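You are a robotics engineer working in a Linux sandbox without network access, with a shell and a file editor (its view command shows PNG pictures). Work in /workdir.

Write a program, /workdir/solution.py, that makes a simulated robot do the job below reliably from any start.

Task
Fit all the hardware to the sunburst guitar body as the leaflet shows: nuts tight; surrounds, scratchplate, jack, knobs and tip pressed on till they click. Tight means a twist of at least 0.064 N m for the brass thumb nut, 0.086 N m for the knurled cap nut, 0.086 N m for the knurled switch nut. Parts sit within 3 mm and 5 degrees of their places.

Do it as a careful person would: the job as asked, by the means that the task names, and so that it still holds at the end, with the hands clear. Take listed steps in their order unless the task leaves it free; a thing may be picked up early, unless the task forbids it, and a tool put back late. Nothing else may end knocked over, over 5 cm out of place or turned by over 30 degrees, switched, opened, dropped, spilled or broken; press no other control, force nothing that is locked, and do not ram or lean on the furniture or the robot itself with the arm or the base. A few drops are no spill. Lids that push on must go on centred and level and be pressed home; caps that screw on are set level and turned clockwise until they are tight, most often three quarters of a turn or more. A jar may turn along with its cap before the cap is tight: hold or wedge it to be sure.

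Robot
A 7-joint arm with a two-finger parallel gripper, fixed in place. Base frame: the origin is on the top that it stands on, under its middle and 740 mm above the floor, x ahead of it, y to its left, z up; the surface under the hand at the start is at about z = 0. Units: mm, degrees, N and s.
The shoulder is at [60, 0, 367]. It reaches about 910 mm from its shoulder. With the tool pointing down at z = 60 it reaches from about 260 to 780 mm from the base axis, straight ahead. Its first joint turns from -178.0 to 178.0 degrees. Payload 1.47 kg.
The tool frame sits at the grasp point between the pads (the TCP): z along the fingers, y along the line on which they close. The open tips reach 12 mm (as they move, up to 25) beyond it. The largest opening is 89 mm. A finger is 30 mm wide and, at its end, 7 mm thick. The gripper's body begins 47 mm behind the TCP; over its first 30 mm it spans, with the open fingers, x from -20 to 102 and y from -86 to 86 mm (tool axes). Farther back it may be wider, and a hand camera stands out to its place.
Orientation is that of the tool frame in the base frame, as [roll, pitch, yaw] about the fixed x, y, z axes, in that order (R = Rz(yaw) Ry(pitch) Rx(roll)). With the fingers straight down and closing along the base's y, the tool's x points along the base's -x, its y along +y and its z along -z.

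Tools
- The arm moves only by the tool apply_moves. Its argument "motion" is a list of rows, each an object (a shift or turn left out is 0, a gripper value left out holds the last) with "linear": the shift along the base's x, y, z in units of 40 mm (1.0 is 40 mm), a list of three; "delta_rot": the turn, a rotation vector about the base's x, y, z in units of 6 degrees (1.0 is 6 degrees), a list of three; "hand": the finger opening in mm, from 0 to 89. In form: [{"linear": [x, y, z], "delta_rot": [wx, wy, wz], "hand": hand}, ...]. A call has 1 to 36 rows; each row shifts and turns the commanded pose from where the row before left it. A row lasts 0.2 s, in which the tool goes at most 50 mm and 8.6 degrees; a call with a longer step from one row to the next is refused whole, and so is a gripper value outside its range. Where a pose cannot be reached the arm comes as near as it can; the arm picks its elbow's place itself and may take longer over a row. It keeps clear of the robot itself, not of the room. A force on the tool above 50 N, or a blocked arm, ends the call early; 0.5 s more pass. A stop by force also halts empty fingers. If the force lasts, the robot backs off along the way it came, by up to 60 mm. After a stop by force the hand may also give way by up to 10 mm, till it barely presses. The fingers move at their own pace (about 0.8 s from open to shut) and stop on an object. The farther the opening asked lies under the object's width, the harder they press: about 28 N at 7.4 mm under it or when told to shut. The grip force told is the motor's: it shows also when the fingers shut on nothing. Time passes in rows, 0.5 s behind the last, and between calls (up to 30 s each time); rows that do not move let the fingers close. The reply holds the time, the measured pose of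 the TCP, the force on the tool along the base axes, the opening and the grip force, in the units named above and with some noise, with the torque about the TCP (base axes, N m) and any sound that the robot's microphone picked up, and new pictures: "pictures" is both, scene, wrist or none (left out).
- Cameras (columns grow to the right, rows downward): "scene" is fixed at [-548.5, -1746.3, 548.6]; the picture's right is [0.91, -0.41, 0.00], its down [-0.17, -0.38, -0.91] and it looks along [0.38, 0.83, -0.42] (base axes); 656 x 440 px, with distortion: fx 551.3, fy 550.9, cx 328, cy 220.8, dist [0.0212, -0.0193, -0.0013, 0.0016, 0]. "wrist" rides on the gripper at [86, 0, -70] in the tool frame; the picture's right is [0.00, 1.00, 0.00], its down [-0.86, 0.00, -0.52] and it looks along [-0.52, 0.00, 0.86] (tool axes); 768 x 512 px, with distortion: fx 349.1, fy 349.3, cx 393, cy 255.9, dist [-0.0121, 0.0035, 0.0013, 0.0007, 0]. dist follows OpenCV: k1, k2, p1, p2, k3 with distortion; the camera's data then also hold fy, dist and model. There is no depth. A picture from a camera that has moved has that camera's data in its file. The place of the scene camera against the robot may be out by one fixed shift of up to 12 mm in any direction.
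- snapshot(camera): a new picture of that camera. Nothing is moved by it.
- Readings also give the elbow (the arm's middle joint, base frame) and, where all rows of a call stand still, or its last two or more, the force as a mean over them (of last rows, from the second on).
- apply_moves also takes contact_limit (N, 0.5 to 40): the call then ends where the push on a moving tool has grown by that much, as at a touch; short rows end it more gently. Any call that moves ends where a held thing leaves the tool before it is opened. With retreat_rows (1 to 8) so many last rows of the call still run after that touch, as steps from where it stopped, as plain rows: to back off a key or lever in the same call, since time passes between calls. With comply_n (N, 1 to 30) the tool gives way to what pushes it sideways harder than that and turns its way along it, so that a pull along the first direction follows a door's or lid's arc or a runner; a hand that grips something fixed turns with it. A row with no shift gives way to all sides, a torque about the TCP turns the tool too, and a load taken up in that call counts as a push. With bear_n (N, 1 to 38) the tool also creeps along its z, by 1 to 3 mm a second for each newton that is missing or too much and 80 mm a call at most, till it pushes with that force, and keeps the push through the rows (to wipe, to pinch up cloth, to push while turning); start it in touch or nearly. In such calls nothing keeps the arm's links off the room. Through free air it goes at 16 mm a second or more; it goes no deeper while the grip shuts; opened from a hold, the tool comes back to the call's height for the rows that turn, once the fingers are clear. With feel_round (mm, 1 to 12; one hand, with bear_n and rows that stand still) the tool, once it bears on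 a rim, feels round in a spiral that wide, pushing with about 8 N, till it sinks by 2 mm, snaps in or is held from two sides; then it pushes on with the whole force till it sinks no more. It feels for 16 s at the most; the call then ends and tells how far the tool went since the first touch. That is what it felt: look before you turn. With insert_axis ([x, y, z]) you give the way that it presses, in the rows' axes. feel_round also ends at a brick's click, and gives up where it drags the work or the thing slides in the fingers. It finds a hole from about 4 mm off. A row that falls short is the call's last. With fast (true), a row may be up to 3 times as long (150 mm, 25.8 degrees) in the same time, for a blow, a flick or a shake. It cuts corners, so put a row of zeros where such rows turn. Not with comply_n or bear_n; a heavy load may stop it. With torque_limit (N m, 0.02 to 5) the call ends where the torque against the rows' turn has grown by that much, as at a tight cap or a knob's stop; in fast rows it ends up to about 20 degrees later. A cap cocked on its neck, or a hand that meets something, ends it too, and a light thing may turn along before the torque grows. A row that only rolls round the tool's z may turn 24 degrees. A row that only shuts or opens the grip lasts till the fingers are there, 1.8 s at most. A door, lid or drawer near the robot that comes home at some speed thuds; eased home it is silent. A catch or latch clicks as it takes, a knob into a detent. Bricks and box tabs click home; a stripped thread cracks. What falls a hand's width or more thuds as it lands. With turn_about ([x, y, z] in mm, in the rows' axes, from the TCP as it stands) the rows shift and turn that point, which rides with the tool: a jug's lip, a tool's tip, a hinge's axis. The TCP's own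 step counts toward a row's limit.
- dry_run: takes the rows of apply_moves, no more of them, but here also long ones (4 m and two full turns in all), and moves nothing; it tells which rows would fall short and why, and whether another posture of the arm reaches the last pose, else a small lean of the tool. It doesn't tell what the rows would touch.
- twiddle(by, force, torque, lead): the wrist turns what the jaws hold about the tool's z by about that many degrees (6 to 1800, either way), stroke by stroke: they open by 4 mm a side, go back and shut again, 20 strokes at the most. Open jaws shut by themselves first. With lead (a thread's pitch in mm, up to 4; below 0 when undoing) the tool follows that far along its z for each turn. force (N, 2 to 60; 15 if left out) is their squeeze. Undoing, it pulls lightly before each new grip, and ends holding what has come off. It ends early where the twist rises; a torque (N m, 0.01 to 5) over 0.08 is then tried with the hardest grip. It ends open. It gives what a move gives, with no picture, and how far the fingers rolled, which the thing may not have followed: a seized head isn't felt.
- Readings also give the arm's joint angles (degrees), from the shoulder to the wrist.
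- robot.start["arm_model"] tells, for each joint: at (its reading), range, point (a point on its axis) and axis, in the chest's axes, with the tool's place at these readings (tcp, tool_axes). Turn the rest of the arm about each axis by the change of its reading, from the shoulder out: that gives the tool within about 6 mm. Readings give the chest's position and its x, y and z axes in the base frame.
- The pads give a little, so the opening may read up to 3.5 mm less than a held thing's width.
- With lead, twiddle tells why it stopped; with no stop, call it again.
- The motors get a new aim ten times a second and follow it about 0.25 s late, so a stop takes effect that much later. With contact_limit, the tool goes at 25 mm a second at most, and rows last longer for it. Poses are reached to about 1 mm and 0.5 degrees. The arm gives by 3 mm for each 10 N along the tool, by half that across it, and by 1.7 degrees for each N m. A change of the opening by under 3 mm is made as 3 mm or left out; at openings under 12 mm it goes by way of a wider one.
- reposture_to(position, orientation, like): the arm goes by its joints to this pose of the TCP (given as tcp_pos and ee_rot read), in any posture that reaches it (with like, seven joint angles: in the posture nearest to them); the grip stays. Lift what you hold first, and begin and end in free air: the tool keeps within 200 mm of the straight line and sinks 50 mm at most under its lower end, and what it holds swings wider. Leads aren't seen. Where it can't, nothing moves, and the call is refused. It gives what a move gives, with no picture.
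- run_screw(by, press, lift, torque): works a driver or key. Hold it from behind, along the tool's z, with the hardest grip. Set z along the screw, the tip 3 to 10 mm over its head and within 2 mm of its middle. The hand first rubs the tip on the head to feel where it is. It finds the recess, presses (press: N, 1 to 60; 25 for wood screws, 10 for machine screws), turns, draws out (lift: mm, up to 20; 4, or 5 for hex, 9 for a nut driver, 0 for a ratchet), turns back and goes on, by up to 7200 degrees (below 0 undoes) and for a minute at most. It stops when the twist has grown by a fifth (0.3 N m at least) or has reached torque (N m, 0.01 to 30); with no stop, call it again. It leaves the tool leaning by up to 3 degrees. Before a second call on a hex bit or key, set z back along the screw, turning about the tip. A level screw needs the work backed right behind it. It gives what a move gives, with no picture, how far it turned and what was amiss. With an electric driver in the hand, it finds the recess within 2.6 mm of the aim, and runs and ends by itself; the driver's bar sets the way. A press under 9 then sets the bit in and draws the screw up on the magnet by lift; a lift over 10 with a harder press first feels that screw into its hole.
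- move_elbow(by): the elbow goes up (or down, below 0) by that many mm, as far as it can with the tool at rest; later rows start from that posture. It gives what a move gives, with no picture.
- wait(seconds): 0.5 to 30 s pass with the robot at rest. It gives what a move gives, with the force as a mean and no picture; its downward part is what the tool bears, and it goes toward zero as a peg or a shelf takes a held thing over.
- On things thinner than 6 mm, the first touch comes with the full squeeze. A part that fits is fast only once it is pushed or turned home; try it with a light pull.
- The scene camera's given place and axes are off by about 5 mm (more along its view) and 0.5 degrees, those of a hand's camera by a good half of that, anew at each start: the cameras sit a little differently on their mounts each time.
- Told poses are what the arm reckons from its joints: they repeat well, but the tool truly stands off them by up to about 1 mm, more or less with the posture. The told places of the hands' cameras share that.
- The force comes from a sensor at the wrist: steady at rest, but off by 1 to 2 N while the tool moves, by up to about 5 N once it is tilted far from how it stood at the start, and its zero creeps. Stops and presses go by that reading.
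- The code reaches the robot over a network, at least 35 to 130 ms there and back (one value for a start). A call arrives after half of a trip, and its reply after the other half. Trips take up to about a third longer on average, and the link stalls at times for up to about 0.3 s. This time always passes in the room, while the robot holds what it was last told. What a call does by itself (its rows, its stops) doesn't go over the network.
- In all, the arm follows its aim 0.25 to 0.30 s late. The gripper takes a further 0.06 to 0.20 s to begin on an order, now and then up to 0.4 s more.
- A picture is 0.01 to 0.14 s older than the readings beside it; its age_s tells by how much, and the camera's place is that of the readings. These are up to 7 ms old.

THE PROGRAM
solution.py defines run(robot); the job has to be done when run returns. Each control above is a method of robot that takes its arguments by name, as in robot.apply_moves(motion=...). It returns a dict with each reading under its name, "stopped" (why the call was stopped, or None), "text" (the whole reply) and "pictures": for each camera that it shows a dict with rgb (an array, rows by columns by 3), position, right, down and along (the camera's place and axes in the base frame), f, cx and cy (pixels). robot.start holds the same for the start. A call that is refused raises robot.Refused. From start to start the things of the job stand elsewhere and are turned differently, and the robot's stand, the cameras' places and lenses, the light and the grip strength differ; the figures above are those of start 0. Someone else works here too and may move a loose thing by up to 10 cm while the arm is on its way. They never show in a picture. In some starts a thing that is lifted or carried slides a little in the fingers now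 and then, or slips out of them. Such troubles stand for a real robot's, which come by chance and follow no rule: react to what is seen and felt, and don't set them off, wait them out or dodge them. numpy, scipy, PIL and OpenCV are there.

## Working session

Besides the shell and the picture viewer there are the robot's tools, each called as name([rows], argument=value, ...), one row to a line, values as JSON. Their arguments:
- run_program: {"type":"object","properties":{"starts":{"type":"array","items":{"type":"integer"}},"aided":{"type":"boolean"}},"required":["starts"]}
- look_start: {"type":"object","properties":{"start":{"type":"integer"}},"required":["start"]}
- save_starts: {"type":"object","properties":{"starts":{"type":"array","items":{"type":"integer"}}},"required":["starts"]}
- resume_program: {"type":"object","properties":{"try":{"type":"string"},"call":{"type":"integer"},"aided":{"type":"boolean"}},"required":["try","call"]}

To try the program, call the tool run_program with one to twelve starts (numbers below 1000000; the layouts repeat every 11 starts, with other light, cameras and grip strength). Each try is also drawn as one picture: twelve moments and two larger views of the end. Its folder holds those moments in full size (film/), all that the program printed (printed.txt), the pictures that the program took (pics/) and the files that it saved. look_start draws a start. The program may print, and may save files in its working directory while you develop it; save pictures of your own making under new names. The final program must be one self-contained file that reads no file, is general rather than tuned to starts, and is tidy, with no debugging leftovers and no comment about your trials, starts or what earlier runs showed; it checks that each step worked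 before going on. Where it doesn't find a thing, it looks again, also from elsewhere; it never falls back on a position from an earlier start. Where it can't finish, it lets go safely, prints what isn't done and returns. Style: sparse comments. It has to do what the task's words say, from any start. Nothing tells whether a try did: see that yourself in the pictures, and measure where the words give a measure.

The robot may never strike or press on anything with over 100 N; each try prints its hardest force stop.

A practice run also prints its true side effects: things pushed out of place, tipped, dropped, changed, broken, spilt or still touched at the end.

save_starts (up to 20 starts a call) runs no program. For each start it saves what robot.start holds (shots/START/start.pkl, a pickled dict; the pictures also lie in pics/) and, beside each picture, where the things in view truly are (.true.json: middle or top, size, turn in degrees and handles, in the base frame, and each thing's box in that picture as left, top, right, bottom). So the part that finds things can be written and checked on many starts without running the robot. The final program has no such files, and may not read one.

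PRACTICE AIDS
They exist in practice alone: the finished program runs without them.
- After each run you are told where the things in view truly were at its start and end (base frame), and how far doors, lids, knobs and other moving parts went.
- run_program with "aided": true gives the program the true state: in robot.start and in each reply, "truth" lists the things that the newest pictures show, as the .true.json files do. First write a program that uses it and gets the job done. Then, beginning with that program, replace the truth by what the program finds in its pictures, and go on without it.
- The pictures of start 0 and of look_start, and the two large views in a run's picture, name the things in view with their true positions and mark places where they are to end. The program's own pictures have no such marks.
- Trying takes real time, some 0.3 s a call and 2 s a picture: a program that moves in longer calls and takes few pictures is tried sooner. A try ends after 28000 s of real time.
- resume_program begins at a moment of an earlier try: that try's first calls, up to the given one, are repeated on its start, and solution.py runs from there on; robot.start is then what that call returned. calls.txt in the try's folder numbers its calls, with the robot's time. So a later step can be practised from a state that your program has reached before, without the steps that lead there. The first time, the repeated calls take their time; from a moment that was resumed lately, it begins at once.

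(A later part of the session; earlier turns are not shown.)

```bash
cd /workdir; cat src/e_arm.py src/f_bench.py src/g_scout.py
```

```text
# ---------------------------------------------------------------- the arm

def pointing(yaw, lean=0.):
    """Fingers down, the camera on the side of that heading; a lean swings the tips to that side."""
    return turn(Z, yaw) @ turn(Y, -lean) @ np.diag([1., -1, -1])


def facing(R):
    """The heading and the lean that pointing would need to turn the tool so."""
    return heading(np.cross(Z, R[:, 1])), math.degrees(math.atan2(R[2, 0], -R[2, 2]))


def azimuth(point):
    return heading(point - SHOULDER)


def viewpoint(target, distance, yaw, slant):
    """The tool's pose from which the camera sees the target from that heading, so far off the vertical."""
    R = pointing(yaw, 31.2 - slant)
    return Pose(target - R @ (View.NOMINAL.p + View.NOMINAL.axis * distance), R)


def finger_boxes(width, shut=None):
    """Lower and upper corners of the blocks that one finger fills as it closes from width to shut."""
    shut = width if shut is None else shut
    tip, inner, outer = reach(min(max(shut, 18), width)), shut / 2, width / 2
    return vec([(-15, inner, tip - 20), (15, outer + 7, tip)], [(-15.5, inner, tip - 44), (15.5, outer + 13, tip - 16)])


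def hand_boxes(width):
    return vec([(-19, 0, -50), (19, width / 2 + 23, reach(width) - 42)], [(-22, 0, -80), (102, 50, -52)],
               [(-22, 0, -80), (22, min(86, width / 2 + 50), -40)], [(-40, 0, -150), (102, 55, -77)],
               [(-46, 0, -290), (46, 46, -150)])


def box_gap(points, boxes):
    """How far the nearest point lies outside the boxes and their mirror images; below zero, how deep inside."""
    if not len(points):
        return 99.
    q = np.array([points[:, 0], np.abs(points[:, 1]), points[:, 2]], np.float32)
    boxes = boxes.astype(np.float32)[..., None]
    out = np.maximum(boxes[:, 0] - q, q - boxes[:, 1])
    deepest = out.max(1).min()
    return float(deepest if deepest < 0 else np.sqrt((np.maximum(out, 0) ** 2).sum(1).min()))


def box_corners(boxes):
    corners = boxes[:, list(itertools.product((0, 1), repeat=3)), [0, 1, 2]].reshape(-1, 3)
    return np.vstack([corners, corners * [1, -1, 1]])


class Arm:
    def __init__(self, robot):
        self.robot = robot
        self.read(robot.start)
        self.mount = np.zeros(6)
        model, chest = robot.start['arm_model'], vec(*robot.start['chest position'])
        self.home, self.limits = np.array(model['at']), np.array(model['range'])
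        self.pivots, self.axes = model['point'] + chest, unit(np.array(model['axis']))
        self.home_pose = Pose(model['tcp'] + chest, np.array(model['tool_axes']).T)

    def read(self, reply):
        self.reply = reply
        self.pose = Pose(reply['tcp_pos'], Rotation.from_euler('xyz', reply['ee_rot'], degrees=True).as_matrix())
        self.joints, self.width = np.array(reply['joint angles']), reply['width']
        self.force = np.array(reply.get('mean force', reply['wrist_force']))
        return reply

    def forward(self, joints):
        moved, pivots, axes = Pose(), [], []
        for pivot, axis, change in zip(self.pivots, self.axes, joints - self.home):
            pivots.append(moved(pivot))
            axes.append(moved.R @ axis)
            R = from_rotvec(axis * change)
            moved = moved @ Pose(pivot - R @ pivot, R)
        return moved @ self.home_pose, np.array(pivots), np.array(axes)

    def posture(self, pose, swivel=0., seed=None):
        """Joint angles for the pose with the elbow up and the third joint near swivel, or None."""
        side = azimuth(pose.p - 200 * pose.axis)
        roll = wrap(side - facing(pose.R)[0])
        joints = vec(side - swivel / 2, 15, swivel, 120, 0, 55, np.clip(roll, -170, 170)) if seed is None else seed
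        for count in range(40):
            at, pivots, axes = self.forward(joints)
            error = np.r_[(pose.p - at.p) / 200, cv2.Rodrigues(pose.R @ at.R.T)[0].ravel()]
            if np.abs(error).max() < 2e-3 and (count > 5 or seed is not None):
                return joints
            slope = np.vstack([np.cross(axes, at.p - pivots).T / 200, axes.T])
            pull = np.radians(vec(0, 0, swivel - joints[2], 0, -0.2 * joints[4], 0, 0)) * (count < 6 and seed is None)
            step = pull + slope.T @ np.linalg.solve(slope @ slope.T + 1e-3 * np.eye(6), error - slope @ pull)
            joints = np.clip(joints + np.degrees(step) / max(1, np.abs(step).max() / 0.4), *(self.limits + [4, -4]).T)
        return None

    def links(self, joints):
        """The tool's pose and points along the middle of the arm."""
        pose, pivots, axes = self.forward(joints)
        knots = vec(pivots[1], pivots[2], pivots[3], pivots[4] - 342 * axes[4], pivots[4], pivots[6] - 97 * axes[6])
        return pose, np.vstack([np.linspace(a, b, 2 + int(norm(b - a) / 40))[1:] for a, b in zip(knots, knots[1:])])

    @staticmethod
    def rows(start, poses, stride=45., swivel=8.4):
        rows = []
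        for pose in poses:
            shift, spin = pose.p - start.p, rotvec(pose.R @ start.R.T)
            count = max(1, math.ceil(norm(shift) / stride), math.ceil(norm(spin) / swivel))
            rows += [{'linear': (shift / count / 40).tolist(), 'delta_rot': (spin / count / 6).tolist()}
                     for _ in range(count)]
            start = pose
        return rows

    def move(self, *poses, stride=45., **options):
        """Goes through the poses in straight lines; tells whether it got to the last."""
        rows = self.rows(self.pose, poses, stride)
        for i in range(0, len(rows), 36):
            if self.read(self.robot.apply_moves(motion=rows[i:i + 36], **options))['stopped']:
                return False
        return norm(poses[-1].p - self.pose.p) + 2 * norm(rotvec(poses[-1].R @ self.pose.R.T)) < 8

    def rise(self, height):
        return self.move(self.pose.shifted(Z * height), stride=20)

    def reaches(self, *poses):
        return 'every row is in reach' in self.robot.dry_run(motion=self.rows(self.pose, poses))['text']

    def hand(self, opening):
        self.read(self.robot.apply_moves(motion=[{'hand': float(np.clip(opening, 0, 89))}]))

    def clicked(self):
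        return bool(re.search('heard:.*(snap|click)', self.reply['text']))

    def touch(self, goal, force=4., stride=2.):
        """Goes slowly to the goal, or till it meets something."""
        return self.move(goal, stride=stride, contact_limit=force)

    def feel(self):
        """Feels round under the tool for a way further down."""
        self.read(self.robot.apply_moves(motion=[{}] * 3, bear_n=8, feel_round=4))

    def twist(self, degrees, pitch, torque):
        """Turns a nut clockwise; tells whether it came tight."""
        return 'twist' in (self.read(self.robot.twiddle(by=degrees, force=15, lead=pitch, torque=torque))['stopped'] or '')

    def jump(self, joints, pose):
        """Goes by the joints to a pose that these angles reach."""
        try:
            reply = self.robot.reposture_to(position=pose.p.tolist(), like=joints.tolist(),
                                            orientation=Rotation.from_matrix(pose.R).as_euler('xyz', degrees=True).tolist())
        except self.robot.Refused:
            return False
        return not self.read(reply)['stopped']

    def look(self):
        """A picture with the arm at rest."""
        picture = self.read(self.robot.apply_moves(motion=[{}], pictures='wrist'))['pictures']['wrist']
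        return View(picture, self.width, self.mount)


# ---------------------------------------------------------------- the bench
# Its frame is that of the guitar as first found, lowered to the bench top.

def easel(x0, x1):
    x, t = np.meshgrid(np.linspace(x0, x1, 45), np.linspace(0, 1, 35))
    face = np.stack([x, 161 + 193 * t, 268 * t], -1)
    return np.vstack([face.reshape(-1, 3)] + [face[::2, i] * [1, 1, k] for i in (0, -1) for k in (0.1, 0.3, 0.5, 0.7, 0.85)])


def hollowed(skin):
    for outline in CAVITIES:
        skin = np.vstack([skin[~within(skin, outline)], prism(0, -16, outline, 3), level(resample(outline, 2)[0], -8)])
    return skin


STAND = np.vstack(STAND_BLOCKS)
WALL = 356.
MAT, LEAFLET, CARTONS = box(412, 312, 14, -1), box(424, 200, 7, 261), box(240, 125, 562, 298)
PLUGS, LEADS, LANE = [box(150, 34, 604, v) for v in (-159, 3)], box(200, 196, 585, -78), box(200, 280, -290)
FURNITURE = np.vstack([easel(-205, 219), easel(690, 1100), prism(0, 45, CARTONS, 8), prism(0, 60, box(300, 330, 875, -10), 15)]
                      + [prism(0, 22, outline, 5) for outline in PLUGS])
MAT_SKIN, BODY_SKIN = prism(0, 3, MAT, 3), hollowed(prism(3 - TOP, 0, BODY, 3))
TRAY_PLACE = flat(369.4, -48.5, 0)


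class Bench:
    """What is known to be where, and how the arm gets about among it."""

    def __init__(self, arm):
        self.arm, self.fixed = arm, STAND
        self.frame = self.body = self.tray = self.held = None
        self.loose, self.fitted = [], []

    def settle(self, body):
        self.body, self.frame = body, flat(*body.p[:2], 0, body.yaw)
        self.fixed = np.vstack([STAND, self.frame(FURNITURE)])

    def mounted(self):
        """What stands on the guitar, in its frame."""
        return FIXTURES + [(seat.kind.shape, seat.place) for seat in self.fitted]

    def things(self, without=None):
        return [thing for thing in self.loose + [self.tray] if thing and thing is not without]

    def cloud(self, point, radius, without=None, body=None):
        """Points on everything near that point."""
        body = body or self.body
        cloud = np.vstack([self.fixed, self.frame(MAT_SKIN), body(BODY_SKIN)] + [thing.skin for thing in self.things(without)]
                          + [body(pose(shape.skin)) for shape, pose in self.mounted()])
        return cloud[np.linalg.norm((cloud - point)[:, :2], axis=1) < radius]

    def bulk(self):
        """Points on the big things, the guitar counted with its hardware."""
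        if self.body is None:
            return self.fixed
        return np.vstack([self.fixed, self.body(BODY_SKIN[::7] + [0, 0, 30])])

    @contextlib.contextmanager
    def holding(self, part):
        """Plans as if the hand held this part."""
        held, self.held = self.held, part
        try:
            yield
        finally:
            self.held = held

    def hand_gap(self, pose, width, cloud, floor=30.):
        boxes = np.vstack([hand_boxes(width), finger_boxes(width)])
        corners = pose(box_corners(boxes))
        if self.held:
            skin = self.held.skin
            corners = np.vstack([corners, pose(skin[::5])])
            skin[:, 1] = np.abs(skin[:, 1])
            boxes = np.vstack([boxes, [[skin.min(0), skin.max(0)]]])
        near = cloud[np.linalg.norm(cloud - pose([0, 0, -110]), axis=1) < 230]
        wall = 99 if self.frame is None else WALL - self.frame.local(corners)[:, 1].max()
        return min(box_gap(pose.local(near), boxes), corners[:, 2].min() - floor, wall)

    def arm_gap(self, links):
        gap = np.linalg.norm(links[:, :2] - MAST, axis=1).min() - 95
        gap = min(gap, np.linalg.norm(links[-4:] - SHOULDER, axis=1).min() - 120, links[4:, 2].min() - 100)
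        if self.frame is not None:
            u, v, z = self.frame.local(links).T
            gap = min(gap, WALL - 60 - v.max(), np.maximum(z - 268, 0.58 * z - 0.81 * (v - 161)).min() - 60)
        return gap

    def stance(self, *poses):
        """Joint angles for the first pose, from which the arm stays clear on its way through the others."""
        best, most = None, -12.
        for swivel in (0, 20, -20, 40, -40, 60, -60, 80):
            first = joints = self.arm.posture(poses[0], swivel)
            gap = 99
            for pose in poses:
                joints = None if joints is None else self.arm.posture(pose, seed=joints)
                gap = -99 if joints is None else min(gap, self.arm_gap(self.arm.links(joints)[1]))
            if gap > most + 5:
                best, most = first, gap
            if most > 10 or (gap == -99 and abs(swivel) > 20 and azimuth(poses[0].p) < 100):
                break
        return best

    def clear_swing(self, start, end, cloud):
        """Whether the arm keeps off everything while its joints run evenly from start to end."""
        stages = [self.arm.links(joints) for joints in np.linspace(start, end, 3 + int(np.abs(end - start).max() / 6))]
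        a, b = stages[0][0].p, stages[-1][0].p
        gaps = vec(*[(self.hand_gap(pose, self.arm.width, cloud), self.arm_gap(links)) for pose, links in stages])
        off_line = max(norm(np.cross(pose.p - a, unit(b - a + 1e-3))) for pose, _ in stages)
        sag = min(a[2], b[2]) - min(pose.p[2] for pose, _ in stages)
        return off_line < 170 and sag < 25 and (gaps > np.minimum((25, 0), np.minimum(gaps[0], gaps[-1]) - 4)).all()

    def travel(self, goal, joints=None):
        """Goes through free air to the goal, by way of higher poses where that is needed."""
        arm, cloud = self.arm, self.bulk()
        joints = self.stance(goal) if joints is None else joints
        if joints is None:
            return False
        here, there = azimuth(arm.pose.p), azimuth(goal.p)

        def hub(share, z):
            side = np.clip(here + (there - here) * share, -110, 95)
            pose = flat(*SHOULDER[:2], 0, side) @ Pose((390, 0, z), pointing(0))
            return arm.posture(pose), pose

        def raised(pose, joints, rise):
            pose = pose.shifted(Z * rise)
            return arm.posture(pose, seed=joints), pose

        ways = [[], [hub(0.5, 200)], [hub(0.5, 320)], [hub(0.25, 320), hub(0.75, 320)], [hub(share, 380) for share in (0, 0.5, 1)]]
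        for rise in (0, 70, 160):
            for way in ways:
                stops = [raised(arm.pose, arm.joints, rise)] * (rise > 0) + way + [raised(goal, joints, rise)] * (rise > 0)
                chain = [arm.joints] + [stop[0] for stop in stops] + [joints]
                if all(q is not None for q in chain) and all(self.clear_swing(a, b, cloud) for a, b in zip(chain, chain[1:])):
                    if all(arm.jump(*stop) for stop in stops + [(joints, goal)]):
                        return True
                    if arm.reply['stopped']:
                        return False
        return False

    def in_sight(self, eye, target):
        cloud, way = self.fixed, unit(eye - target)
        along = (cloud - target) @ way
        between = (along > 15) & (along < norm(eye - target))
        return not (np.linalg.norm(cloud[between] - target - along[between, None] * way, axis=1) < 14).any()

    def look_at(self, target, distance, wishes, unlike=()):
        """A picture of the target from the first of the wished (roll, slant) pairs that the arm can take."""
        cloud = self.bulk()
        for roll, slant in wishes:
            pose = viewpoint(target, distance, azimuth(target) + roll, slant)
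            eye = pose(View.NOMINAL.p)
            if (all(angle(eye - target, view.pose.p - target) > 22 for view in unlike)
                    and self.hand_gap(pose, self.arm.width, cloud) > 20 and self.in_sight(eye, target) and self.travel(pose)):
                return self.arm.look()
        return None

    def look_round(self, target, distance, rolls, slant=30):
        """Pictures of the target from several sides, as near to these as the arm can get."""
        views = []
        for roll in rolls:
            wishes = sorted(itertools.product(range(-165, 166, 15), range(10, 61, 10)),
                            key=lambda wish: abs(wrap(wish[0] - roll)) + 2 * abs(wish[1] - slant))
            view = self.look_at(target, distance, wishes, views) or self.look_at(target, distance + 90, wishes, views)
            views += [view] * bool(view)
        return views


# ---------------------------------------------------------------- looking for things

class Scout(Bench):
    white = seen = lost = None

    def find_guitar(self):
        arm, views, body = self.arm, [], None
        arm.rise(430 - arm.pose.p[2])
        for sides in ((10, 60), (35, -30, 100), (-80, 130)):
            for side in sides:
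                if self.travel(viewpoint(SHOULDER * [1, 1, 0] + turn(Z, side) @ X * 440, 560, side, 0)):
                    views.append(arm.look())
            body = find_body(views)
            if body:
                break
        if not body:
            raise GiveUp('the guitar body is not to be seen')
        self.settle(body)
        views = [self.look_at(body([30, 0, 0]), distance, [(roll * k, slant + more) for k in (1, 0.7) for more in (0, -10, 10)])
                 for distance, roll, slant in ((290, -100, 31), (230, -50, 20), (300, 0, 40), (330, 0, 8), (230, 50, 20), (290, 100, 31))]
        arm.mount, body, _ = calibrate([view for view in views if view], body, arm.mount)
        self.settle(body)

    def survey(self, offset=0.):
        """Pictures of the whole bench top, as far as the arm reaches."""
        spots = plane(self.frame, (-370 + offset, 560), (-340 + offset, 300), 0, 150).reshape(-1, 3)
        local = self.frame.local(spots)
        radius = np.linalg.norm((spots - SHOULDER)[:, :2], axis=1)
        spots = spots[((np.abs(local[:, 0]) > 190) | (local[:, 1] < -170)) & (radius > 110) & (radius < 800)]
        spots = [spot for spot in spots if abs(azimuth(spot)) < 145]
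        wishes = [(roll, slant) for slant in (15, 25, 5, 35, -8, 45, -20) for roll in (0, 30, -30, 60, -60)]
        spots = sorted(spots, key=azimuth, reverse=azimuth(self.arm.pose.p) > azimuth(self.frame.p))
        views = [self.look_at(spot, 270, wishes) for spot in spots]
        return [view for view in views if view]

    def missing(self):
        present = [thing.kind for thing in self.loose + self.fitted]
        return [kind for kind in KINDS.values() for _ in range(kind.count - present.count(kind))]

    def search(self, views, wanted, point=None, half=0.):
        """Scans the pictures for parts on the bench and on the guitar: all over, or round a point."""
        u, v, _ = (0, 0, 0) if point is None else self.frame.local(point)
        window = (vec(-470, 580), vec(-400, 340)) if point is None else (u + vec(-half, half), v + vec(-half, half))
        relief = Relief(views, self.frame, *window)
        for outline in (self.body(level(BODY, 0)), self.frame(level(LEAFLET, 0)), self.frame(level(CARTONS, 0))):
            relief.bar(outline)
        found = scan(relief, views, self.white, wanted, self.things(), 0)
        if point is not None and within(self.body.local([point]), BODY * (1 + half / 100))[0]:
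            relief = Relief(views, self.frame.shifted(Z * (TOP - 17.5)), *window, supports=17)
            relief.bar(self.body(level(BODY, 0)), outside=True)
            known = [Part(None, self.body @ pose, shape) for shape, pose in self.mounted()]
            found += scan(relief, views, self.white, wanted, self.things() + known, TOP + 25)
        found.sort(key=lambda part: -part.merit)
        return [part for n, part in enumerate(found) if [p.kind for p in found[:n]].count(part.kind) < wanted.count(part.kind)]

    def take_stock(self, offset=0.):
        self.arm.hand(89)
        views = self.survey(offset)
        if self.white is None:
            self.white = np.median(np.vstack([view.rgb[::8, ::8].reshape(-1, 3) for view in views]), 0) + 5
        middle = (self.frame @ TRAY_PLACE).p
        views += self.look_round(middle, 220, (-70, 70), 25)
        pose, score = fit(TRAY, self.frame @ TRAY_PLACE, nearest_views(views, middle, 8), (10, 6, 4, 3, 2), np.eye(6)[[0, 1, 2, 5]])
        self.tray = Part(None, flat(*pose.p[:2], 0, pose.yaw), TRAY) if score > 0.2 else None
        self.loose = []
        self.loose = self.search(views, self.missing())

    def ground(self, part):
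        """Sets the part down on the face that it is seen to rest on."""
        faces = [0, 3, TOP, TOP - 16] + [10, 17] * bool(self.tray)
        faces += [other.foot + other.shape.high[2] for other in self.loose
                  if other.kind.period and norm(other.centre - part.centre) < other.shape.radius]
        if not within(self.frame.local([part.centre]), MAT)[0]:
            faces.remove(3)
        step = min((face - part.foot for face in faces), key=lambda step: abs(step + 0.5))
        part.pose = part.pose.shifted(Z * (step if abs(step + 0.5) < 2.6 else -0.5))

    def inspect(self, part):
        """Looks at a part closely and puts the result in its stead; gives None if it isn't there."""
        self.arm.hand(89)
        views = self.look_round(part.centre, 165, (-60, 0, 60))
        self.loose.remove(part)
        found = self.search(views, [part.kind], part.centre, 24)
        if not found:
            return None
        part = polish(found[0], views)
        if 50 < part.pose.tilt < 130:
            end = heading(part.pose.axis) - azimuth(part.centre)
            views += self.look_round(part.centre, 165, (end, end + 180), 50)
            part = polish(part, views)
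        if part.score - off_colour(part, views, self.white) < 0.26:
            return None
        for other in self.loose:
            near = nearest_views(views, other.centre)
            if len(near) > 1 and norm(other.centre - part.centre) < 45 + other.shape.radius:
                better = polish(Part(other.kind, other.pose), near)
                other.pose = better.pose if better.score > 0.3 else other.pose
        self.ground(part)
        part.merit, self.seen = 9., part
        self.loose.append(part)
        return part

    def look_about(self, point, half):
        """Adds the missing parts that lie round that point."""
        self.arm.hand(89)
        self.loose += self.search(self.look_round(point, 130 + half, (-90, -30, 30, 90), 25), self.missing(), point, half)

    def locate(self, kind, hint=None):
        """A part of that kind, freshly seen from close by."""
        for attempt in range(9):
            known = sorted((part for part in self.loose if part.kind is kind), key=lambda part: -part.merit)
            if known:
                hint = known[0].centre
                part = self.inspect(known[0])
                if part:
                    return part
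            if hint is not None and attempt % 3 < 2:
                self.look_about(hint, 130)
                hint = None
            else:
                self.take_stock(25. * (attempt % 4))
                if kind in self.missing():
                    self.look_about(self.body.p, 200)
        raise GiveUp(f'the {kind.name} is not to be seen')

    def landmarks(self, near, reach):
        """What can be seen on the guitar round that point of its frame."""
        return Group([(shape, pose) for shape, pose in self.mounted() if norm((pose.p - near)[:2]) < reach])

    def sight(self, view, near, others=()):
        """Corrects the guitar's pose by what a close picture shows round that point of its frame."""
        marks = self.landmarks(near, 110)
        others = list(others) + [(shape, self.body @ pose) for shape, pose in marks.members if len(shape.bulk)]
        body, score = fit(marks, self.body, [view], (7, 5, 3, 2, 2), PLANAR, others, (1, 1, 1, 1, 1, 30))
        self.sighted = score
        if score < 0.15:
            raise Setback('the guitar body is not where it was')
        self.body = body

    def spot_guitar(self):
        self.arm.hand(89)
        views = self.look_round(self.body([-20, 0, 0]), 260, (-50, 50), 25)
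        marks = self.landmarks(np.zeros(3), 250)
        starts = [self.body.nudged(vec(*self.body.R @ (du, dv, 0), 0, 0, spin))
                  for du, dv, spin in itertools.product((0, -8, 8), (0, -8, 8), (0, -4, 4))]
        body, score = max((fit(marks, start, views, (8, 5, 3, 2), PLANAR) for start in starts), key=lambda found: found[1])
        if score < 0.25:
            raise GiveUp('the guitar body is no longer where it was')
        self.body = body
```

```bash
cd /workdir; cat src/h_grips.py src/i_hand.py
```

```text
# ---------------------------------------------------------------- choosing grips

LEANS = (-34, 70)
SWEEP = 75


class Grip:
    """The tool's pose in a part's frame. A skew grip turns the part by that much as it closes.

    Where the part is to be laid down anew, lean tells how to hold the tool then.
    """

    def __init__(self, tool, opening, bite, cost, lean, skew):
        self.tool, self.opening, self.bite, self.cost, self.lean, self.skew = tool, opening, bite, cost, lean, skew

    def on(self, part):
        tool = part.pose @ self.tool
        pivot = Pose(tool([0, 0, reach(self.opening)]))
        return pivot @ Pose(R=turn(Z, self.skew)) @ pivot.inv() @ tool


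class Way:
    """Poses that lead from free air to a goal, the joint angles for the first, and the opening that there is room for."""

    def __init__(self, poses, joints, opening):
        self.poses, self.joints, self.opening, self.top, self.goal = poses, joints, opening, poses[0], poses[-1]


def finger_room(tool, boxes, cloud):
    """The fingers' gap to anything, and their gap to what stands beside them."""
    points = tool.local(cloud)
    points = points[(np.abs(points - [0, 0, 5]) < [30, boxes[:, 1, 1].max() + 12, 40]).all(1)]
    return min(box_gap(points, boxes), tool(box_corners(boxes))[:, 2].min()), box_gap(points - 5 * tool.R[2], boxes)


def layings(part, pitch, lean):
    """Leans of the tool for laying down a part that is gripped at this pitch, with their costs; upright is best."""
    aims = [(pitch, min(part.kind.topple / 2, 20), 0)]
    if part.pose.tilt > 135:
        aims += [(wrap(pitch + quarter), 12, 12) for quarter in (90, -90)]
    options = [(np.clip(aim + off * slack, *LEANS), aim, slack, cost) for aim, slack, cost in aims for off in (0, 0.6, -0.6)]
    return [(laid, cost + 5 * abs(aim - laid) / slack + abs(laid) / 30) for laid, aim, slack, cost in options
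            if abs(aim - laid) <= slack] + [(lean, 25)]


def holds(part, side, pitch, lean, plain):
    """Places of the pads on the part at this turn of the tool, the firmest first: (cost, tool, bite, lean for laying)."""
    kind, band, found = part.kind, part.kind.band, []
    middle, tip, R = band.line.mean(0), reach(band.width), pointing(side, pitch)
    depths = middle[2] - np.arange(kind.tips[0], kind.tips[1] + 0.1, 0.75) if plain else np.arange(-5.25, 11, 1.25)
    corners = box_corners(finger_boxes(band.width))
    lays = [(0, 0)] if plain else layings(part, pitch, lean)
    ups = vec(*[pointing(0, laid)[2] for laid, _ in lays])
    for offset, depth in itertools.product([0] if plain else (0, -4, 4, -8, 8, -12, 12), depths):
        tool = Pose(middle + R @ (-offset, 0, depth - tip), R)
        line = tool.local(band.line)
        bites = (tip - line[:, 2])[(np.abs(line[:, 0]) < 13.5) & (line[:, 2] < tip - 0.2)]
        length = len(bites) * norm(band.line[1] - band.line[0])
        if length > 1 and bites.max() > min(2.5, 0.6 * norm(band.line[-1] - band.line[0])):
            falls = np.zeros(1) if plain else (tool.local(part.shape.points) @ ups.T).min(0) - (corners @ ups.T).min(0)
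            costs = [(cost + 0.6 * max(fall + 1, 0), laid) for (laid, cost), fall in zip(lays, falls) if fall < (2 if kind.topple < 40 else 7)]
            if costs:
                cost, laid = min(costs)
                found.append((cost - 0.7 * min(length, 7) - min(bites.max(), 5) + 0.15 * abs(offset), tool, bites.max(), laid))
    return sorted(found, key=lambda hold: hold[0])


def grips(part, cloud, plain):
    """Yields grips with room for the fingers, the best first. Plain grips are square to the part."""
    band, queue, order = part.kind.band, [], itertools.count()
    cloud = cloud[np.linalg.norm(cloud - part.centre, axis=1) < part.shape.radius + 70]
    slides = {band.slide * share * side for share in (0, 0.5, 1) + (1.4, 1.8) * (not plain) for side in (1, -1)}
    skews = (0, 12, -12, 24, -24, 36, -36) if part.kind.period and not plain else (0,)
    for side, pitch in itertools.product(band.sides, [0] if plain else range(-180, 180, 5 if 50 < part.pose.tilt < 130 else 10)):
        R = part.pose.R @ pointing(side, pitch)
        yaw, lean = facing(R)
        if LEANS[0] - 1 < lean < LEANS[1] + 1 and abs(R[2, 1]) < 0.26:
            options = holds(part, side, pitch, lean, plain)
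            for slide, skew in itertools.product(slides, skews) if options else ():
                base = abs(wrap(yaw - azimuth(part.centre))) / 70 + abs(lean) / 30 + 12 * abs(R[2, 1]) + 0.08 * abs(slide) + 0.4 * abs(skew)
                heapq.heappush(queue, (base + options[0][0], next(order), base, options, turn(Z, side) @ X * slide, skew))
    while queue:
        _, _, base, options, *place = heapq.heappop(queue)
        if isinstance(options, Grip):
            yield options
            continue
        (shift, skew), best = place, None
        span = band.width / math.cos(math.radians(skew)) + 30 * math.tan(math.radians(abs(skew)))
        for cost, tool, bite, laid in options:
            if best and base + cost > best.cost:
                break
            for margin, extra in ((4.5, 0), (2.5, 3)):
                grip = Grip(tool.shifted(shift), span + 2 * margin, bite, base + cost + extra, laid, skew)
                if grip.opening < 89:
                    gap, beside = finger_room(grip.on(part), finger_boxes(grip.opening, band.width), cloud)
                    grip.cost += 1.5 * max(4 - beside, 0)
                    if gap > 0.55 and beside > 1.2 and (not best or grip.cost < best.cost):
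                        best = grip
        if best:
            heapq.heappush(queue, (best.cost, next(order), 0, best))


class Planner(Scout):
    def way_down(self, tool, opening, cloud, margin=4., detours=False):
        """The way to the tool's pose: straight down or, with detours, in from one side; None if there is none."""
        boxes, bulk = hand_boxes(opening), self.bulk()
        high = cloud[cloud[:, 2] > tool.p[2] + 8]

        def free(pose):
            return (min(box_gap(pose.local(cloud), boxes), pose(box_corners(boxes))[:, 2].min()) > margin
                    and self.hand_gap(pose, opening, high, -20) > margin)

        if not free(tool) or self.stance(tool) is None:
            return None
        asides = [turn(Z, azimuth(tool.p) + side) @ X * far for far in (25, 55) for side in (0, 45, -45, 90, -90, 135, -135, 180)]
        for aside in [0 * X] + asides * detours:
            rises = (rise for rise in range(55, 200, 15) if self.hand_gap(tool.shifted(aside + Z * rise), opening, bulk) > 24)
            poses = [tool.shifted(aside + Z * next(rises, 90)), tool]
            if aside.any():
                poses[1:1] = tool.shifted(aside + Z * 28), tool.shifted(Z * 28)
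            if all(free(a.shifted((b.p - a.p) * share)) for a, b in zip(poses, poses[1:]) for share in (0, 0.25, 0.5, 0.75)):
                joints = self.stance(*poses)
                if joints is not None:
                    return Way(poses, joints, opening)
        return None

    def way_to_seat(self, seat, tool, body=None):
        """The way that brings a part to its seat, in the best of its turns. The tool's pose is given in the part's frame."""
        body, kind = body or self.body, seat.kind
        place, opening = body @ seat.place, kind.band.width + (4 if kind.name == 'battery' else 9)
        cloud, options = self.cloud(place.p, 330, body=body), []
        boxes = finger_boxes(opening, kind.band.width)
        for spin in range(0, 360, kind.period or 15):
            goal = Pose(place.p + Z * seat.drop, place.R @ turn(Z, spin)) @ tool
            sweep = [Pose(goal.p, turn(Z, a) @ goal.R) for a in (np.linspace(-1.1, 1.1, 5) * SWEEP if seat.thread else (0,))]
            beside = min(finger_room(pose, boxes, cloud)[1] for pose in sweep)
            if beside > 1.2:
                options.append((abs(wrap(facing(goal.R)[0] - azimuth(place.p))) / 50 + max(5 - beside, 0), goal, sweep))
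        with self.holding(Part(kind, tool.inv())):
            for _, goal, sweep in sorted(options, key=lambda option: option[0]):
                way = self.way_down(goal, opening, cloud)
                if way and all(self.hand_gap(pose, opening, self.fixed, -20) > 5 and self.stance(pose) is not None for pose in sweep):
                    return way
        return None

    def way_to_press(self, point, opening, body=None):
        """The way that sets the fingertips on that point of the guitar; open fingers stand in line with the neck."""
        body = body or self.body
        cloud = self.cloud(point, 330, body=body)
        yaws = body.yaw + np.arange(90, 450, 180 if opening else 30)
        for yaw in sorted(yaws, key=lambda yaw: abs(wrap(yaw - azimuth(point)))):
            way = self.way_down(Pose(point + Z * reach(opening), pointing(yaw)), opening, cloud)
            if way:
                return way
        return None

    def picks(self, part, plain):
        """Yields grips on the part, the best first, each with the way to it."""
        cloud = self.cloud(part.centre, 330, part)
        for grip in grips(part, cloud, plain) if part.pose.tilt < 1 or not plain else ():
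            way = self.way_down(grip.on(part), grip.opening, cloud, detours=True)
            if way:
                yield grip, way

    def clear_spots(self, part):
        """Free places on the bench that the arm reaches with ease, the nearest first."""
        spots = plane(self.frame, (-410, 520), (-370, 240), 0, 20).reshape(-1, 3)
        radius = np.linalg.norm((spots - SHOULDER)[:, :2], axis=1)
        spots = spots[(radius > 280) & (radius < 600) & [abs(azimuth(spot)) < 112 for spot in spots]]
        cloud = np.vstack([self.cloud(SHOULDER, 800, part)] + [self.frame(level(inside(area, 8), 0)) for area in (LEADS, LANE)])
        room = cKDTree(cloud[:, :2]).query(spots[:, :2])[0] - part.shape.radius
        cost = np.linalg.norm(spots - part.centre, axis=1) + 12 * np.maximum(55 - room, 0)
        return [spots[n] for n in np.argsort(cost) if room[n] > 28]

    def way_to_spot(self, part, held, lean):
        """The way for laying the part down on a free place. Held is its pose in the tool's frame."""
        width = part.kind.band.width
        with self.holding(Part(part.kind, held)):
            for spot in self.clear_spots(part)[:80:4]:
                cloud = self.cloud(spot, 330, part)
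                for roll in (90, -90, 45, -45, 0, 135, -135):
                    tool = Pose(R=pointing(azimuth(spot) + roll, lean))
                    laid = Part(part.kind, tool @ held)
                    lowest = min(laid.foot, tool(box_corners(finger_boxes(width)))[:, 2].min())
                    way = self.way_down(tool.shifted(spot - laid.centre * [1, 1, 0] - Z * lowest), width + 18, cloud, 6)
                    if way:
                        return way
        return None

    def riders(self, part):
        """The loose parts that lie on this one."""
        return [other for other in self.loose if other is not part and other.centre[2] > part.centre[2]
                and sum(part.shape.holds(part.pose.local(other.skin - Z * depth)).sum() for depth in (2, 4, 6, 9, 12)) > 8]

    def neighbours(self, part):
        tree = cKDTree(part.skin[:, :2])
        gaps = [(tree.query(other.skin[:, :2])[0].min(), other) for other in self.loose if other is not part]
        return [other for gap, other in sorted(gaps, key=lambda pair: pair[0]) if gap < 25]

    def plan_shift(self, part):
        """A grip, and the way to it, with which the part can be laid down elsewhere."""
        return next(((grip, way) for grip, way in self.picks(part, False) if self.way_to_spot(part, grip.tool.inv(), grip.lean)), None)


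# ---------------------------------------------------------------- taking, carrying and laying down

class Handler(Planner):
    def go(self, way):
        if not self.travel(way.top, way.joints):
            self.check_grip()
            raise Setback('the way is barred')
        self.check_grip()

    def check_grip(self):
        if self.held and self.arm.width < self.held.kind.band.width - 5:
            self.lost, self.held = self.arm.pose(self.held.centre), None
            raise Setback('the part has left the fingers')

    def descend(self, way, goal, force=4., beyond=0.):
        """Follows the way to a goal near its own, or till it meets something; tells how far above the goal it ends."""
        arm = self.arm
        poses = [Pose(pose.p + goal.p - way.goal.p, goal.R) for pose in way.poses[1:-1]]
        if arm.pose.p[2] > goal.p[2] + 12:
            poses.append(goal.shifted(Z * 9))
        if not poses or arm.move(*poses, stride=5, contact_limit=force + 2):
            arm.touch(goal.shifted(-Z * beyond), force)
        return arm.pose.p[2] - goal.p[2]

    def leave(self, way):
        """Goes back along the way, from wherever on it the tool is. What doesn't come along is let go."""
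        arm, here = self.arm, self.arm.pose
        offset = (here.p - way.goal.p) * [1, 1, 0] * (norm((here.p - way.goal.p)[:2]) < 12)
        poses = [Pose(pose.p + offset, here.R) for pose in way.poses[-2::-1] if pose.p[2] > here.p[2] - 1]
        if not poses or arm.move(*poses, stride=5, contact_limit=8):
            return self.check_grip()
        self.check_grip()
        held, self.held = self.held, None
        if held:
            self.lost = arm.pose(held.centre)
            arm.hand(way.opening)
        arm.move(Pose((*arm.pose.p[:2], way.top.p[2]), here.R), stride=5, contact_limit=25)
        if held:
            raise Setback(f'the {held.kind.name} is stuck')

    def take(self, part, grip, way):
        arm, width = self.arm, part.kind.band.width
        arm.hand(grip.opening)
        self.go(way)
        view, others = arm.look(), [(other.shape, other.pose) for other in self.things(part)]
        if len(view.outline(part.shape, part.pose, others)[0]) > 25:
            pose, score = fit(part.shape, part.pose, [view], (7, 5, 3, 2), PLANAR, others, (1.,) * 6)
            if score < 0.5 * part.score or norm(pose.p - part.pose.p) > 4:
                raise Setback(f'the {part.kind.name} is no longer there')
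            part.pose = pose
        goal = grip.on(part)
        if self.descend(way, goal, beyond=1.5 * (part.kind.tips[0] < 0 and part.pose.tilt < 1)) > max(grip.bite - 2, 2):
            self.leave(way)
            raise Setback(f'the fingers met something above the {part.kind.name}')
        miss = goal.local(arm.pose.p) * [1, 0, 1]
        arm.hand(0)
        if not width - 5 < arm.width < width + 2.5:
            arm.hand(grip.opening)
            self.leave(way)
            raise Setback(f'the fingers missed the {part.kind.name}')
        self.loose.remove(part)
        self.held = Part(part.kind, grip.tool.inv().shifted(-miss))
        self.leave(way)

    def lay(self, lean):
        """Lays the held part on a free place."""
        arm, held = self.arm, self.held
        part = Part(held.kind, arm.pose @ held.pose)
        way = self.way_to_spot(part, held.pose, lean)
        if not way:
            raise GiveUp(f'there is no room for the {held.kind.name}')
        self.go(way)
        self.descend(way, way.goal, 3, beyond=3)
        self.check_grip()
        part.pose, part.merit, self.held = arm.pose @ held.pose, 9., None
        self.loose.append(part)
        arm.hand(held.kind.band.width + 18)
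        self.leave(way)

    def shift(self, *parts):
        """Lays the first of these parts that can be gripped on a free place, as upright as can be."""
        for part in parts:
            if self.plan_shift(part):
                part = part if part is self.seen else self.inspect(part)
                plan = part and self.plan_shift(part)
                if not plan:
                    raise Setback('a part has moved')
                self.take(part, *plan)
                return self.lay(plan[0].lean)
        raise Setback(f'the fingers have no room at the {parts[0].kind.name}')

    def fetch(self, seat):
        """Takes a part for the seat in a plain grip, and gives the way to the seat. What hinders is laid aside first."""
        for _ in range(7):
            part = self.locate(seat.kind)
            riders = self.riders(part)
            for grip, way in itertools.islice(() if riders else self.picks(part, True), 12):
                if self.way_to_seat(seat, grip.tool):
                    self.take(part, grip, way)
                    return self.way_to_seat(seat, grip.tool)
            self.shift(*riders or [part] + self.neighbours(part))
        raise Setback(f'the {seat.kind.name} does not lie right')

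    def see_held(self, view):
        """Finds how the part sits in the fingers; tells whether that is still about as it was taken."""
        held, tool = self.held, self.arm.pose
        free = np.kron(np.eye(2), tool.R.T)[[0, 1, 2, 4, 5] if held.kind.period else [0, 1, 2]]
        pose, score = fit(held.shape, tool @ held.pose, [view], (6, 4, 3, 2, 2), free, stiffness=(2, 2, 12, 15, 15, 15))
        held.pose, held.score = tool.inv() @ pose, score
        return score > 0.2
```

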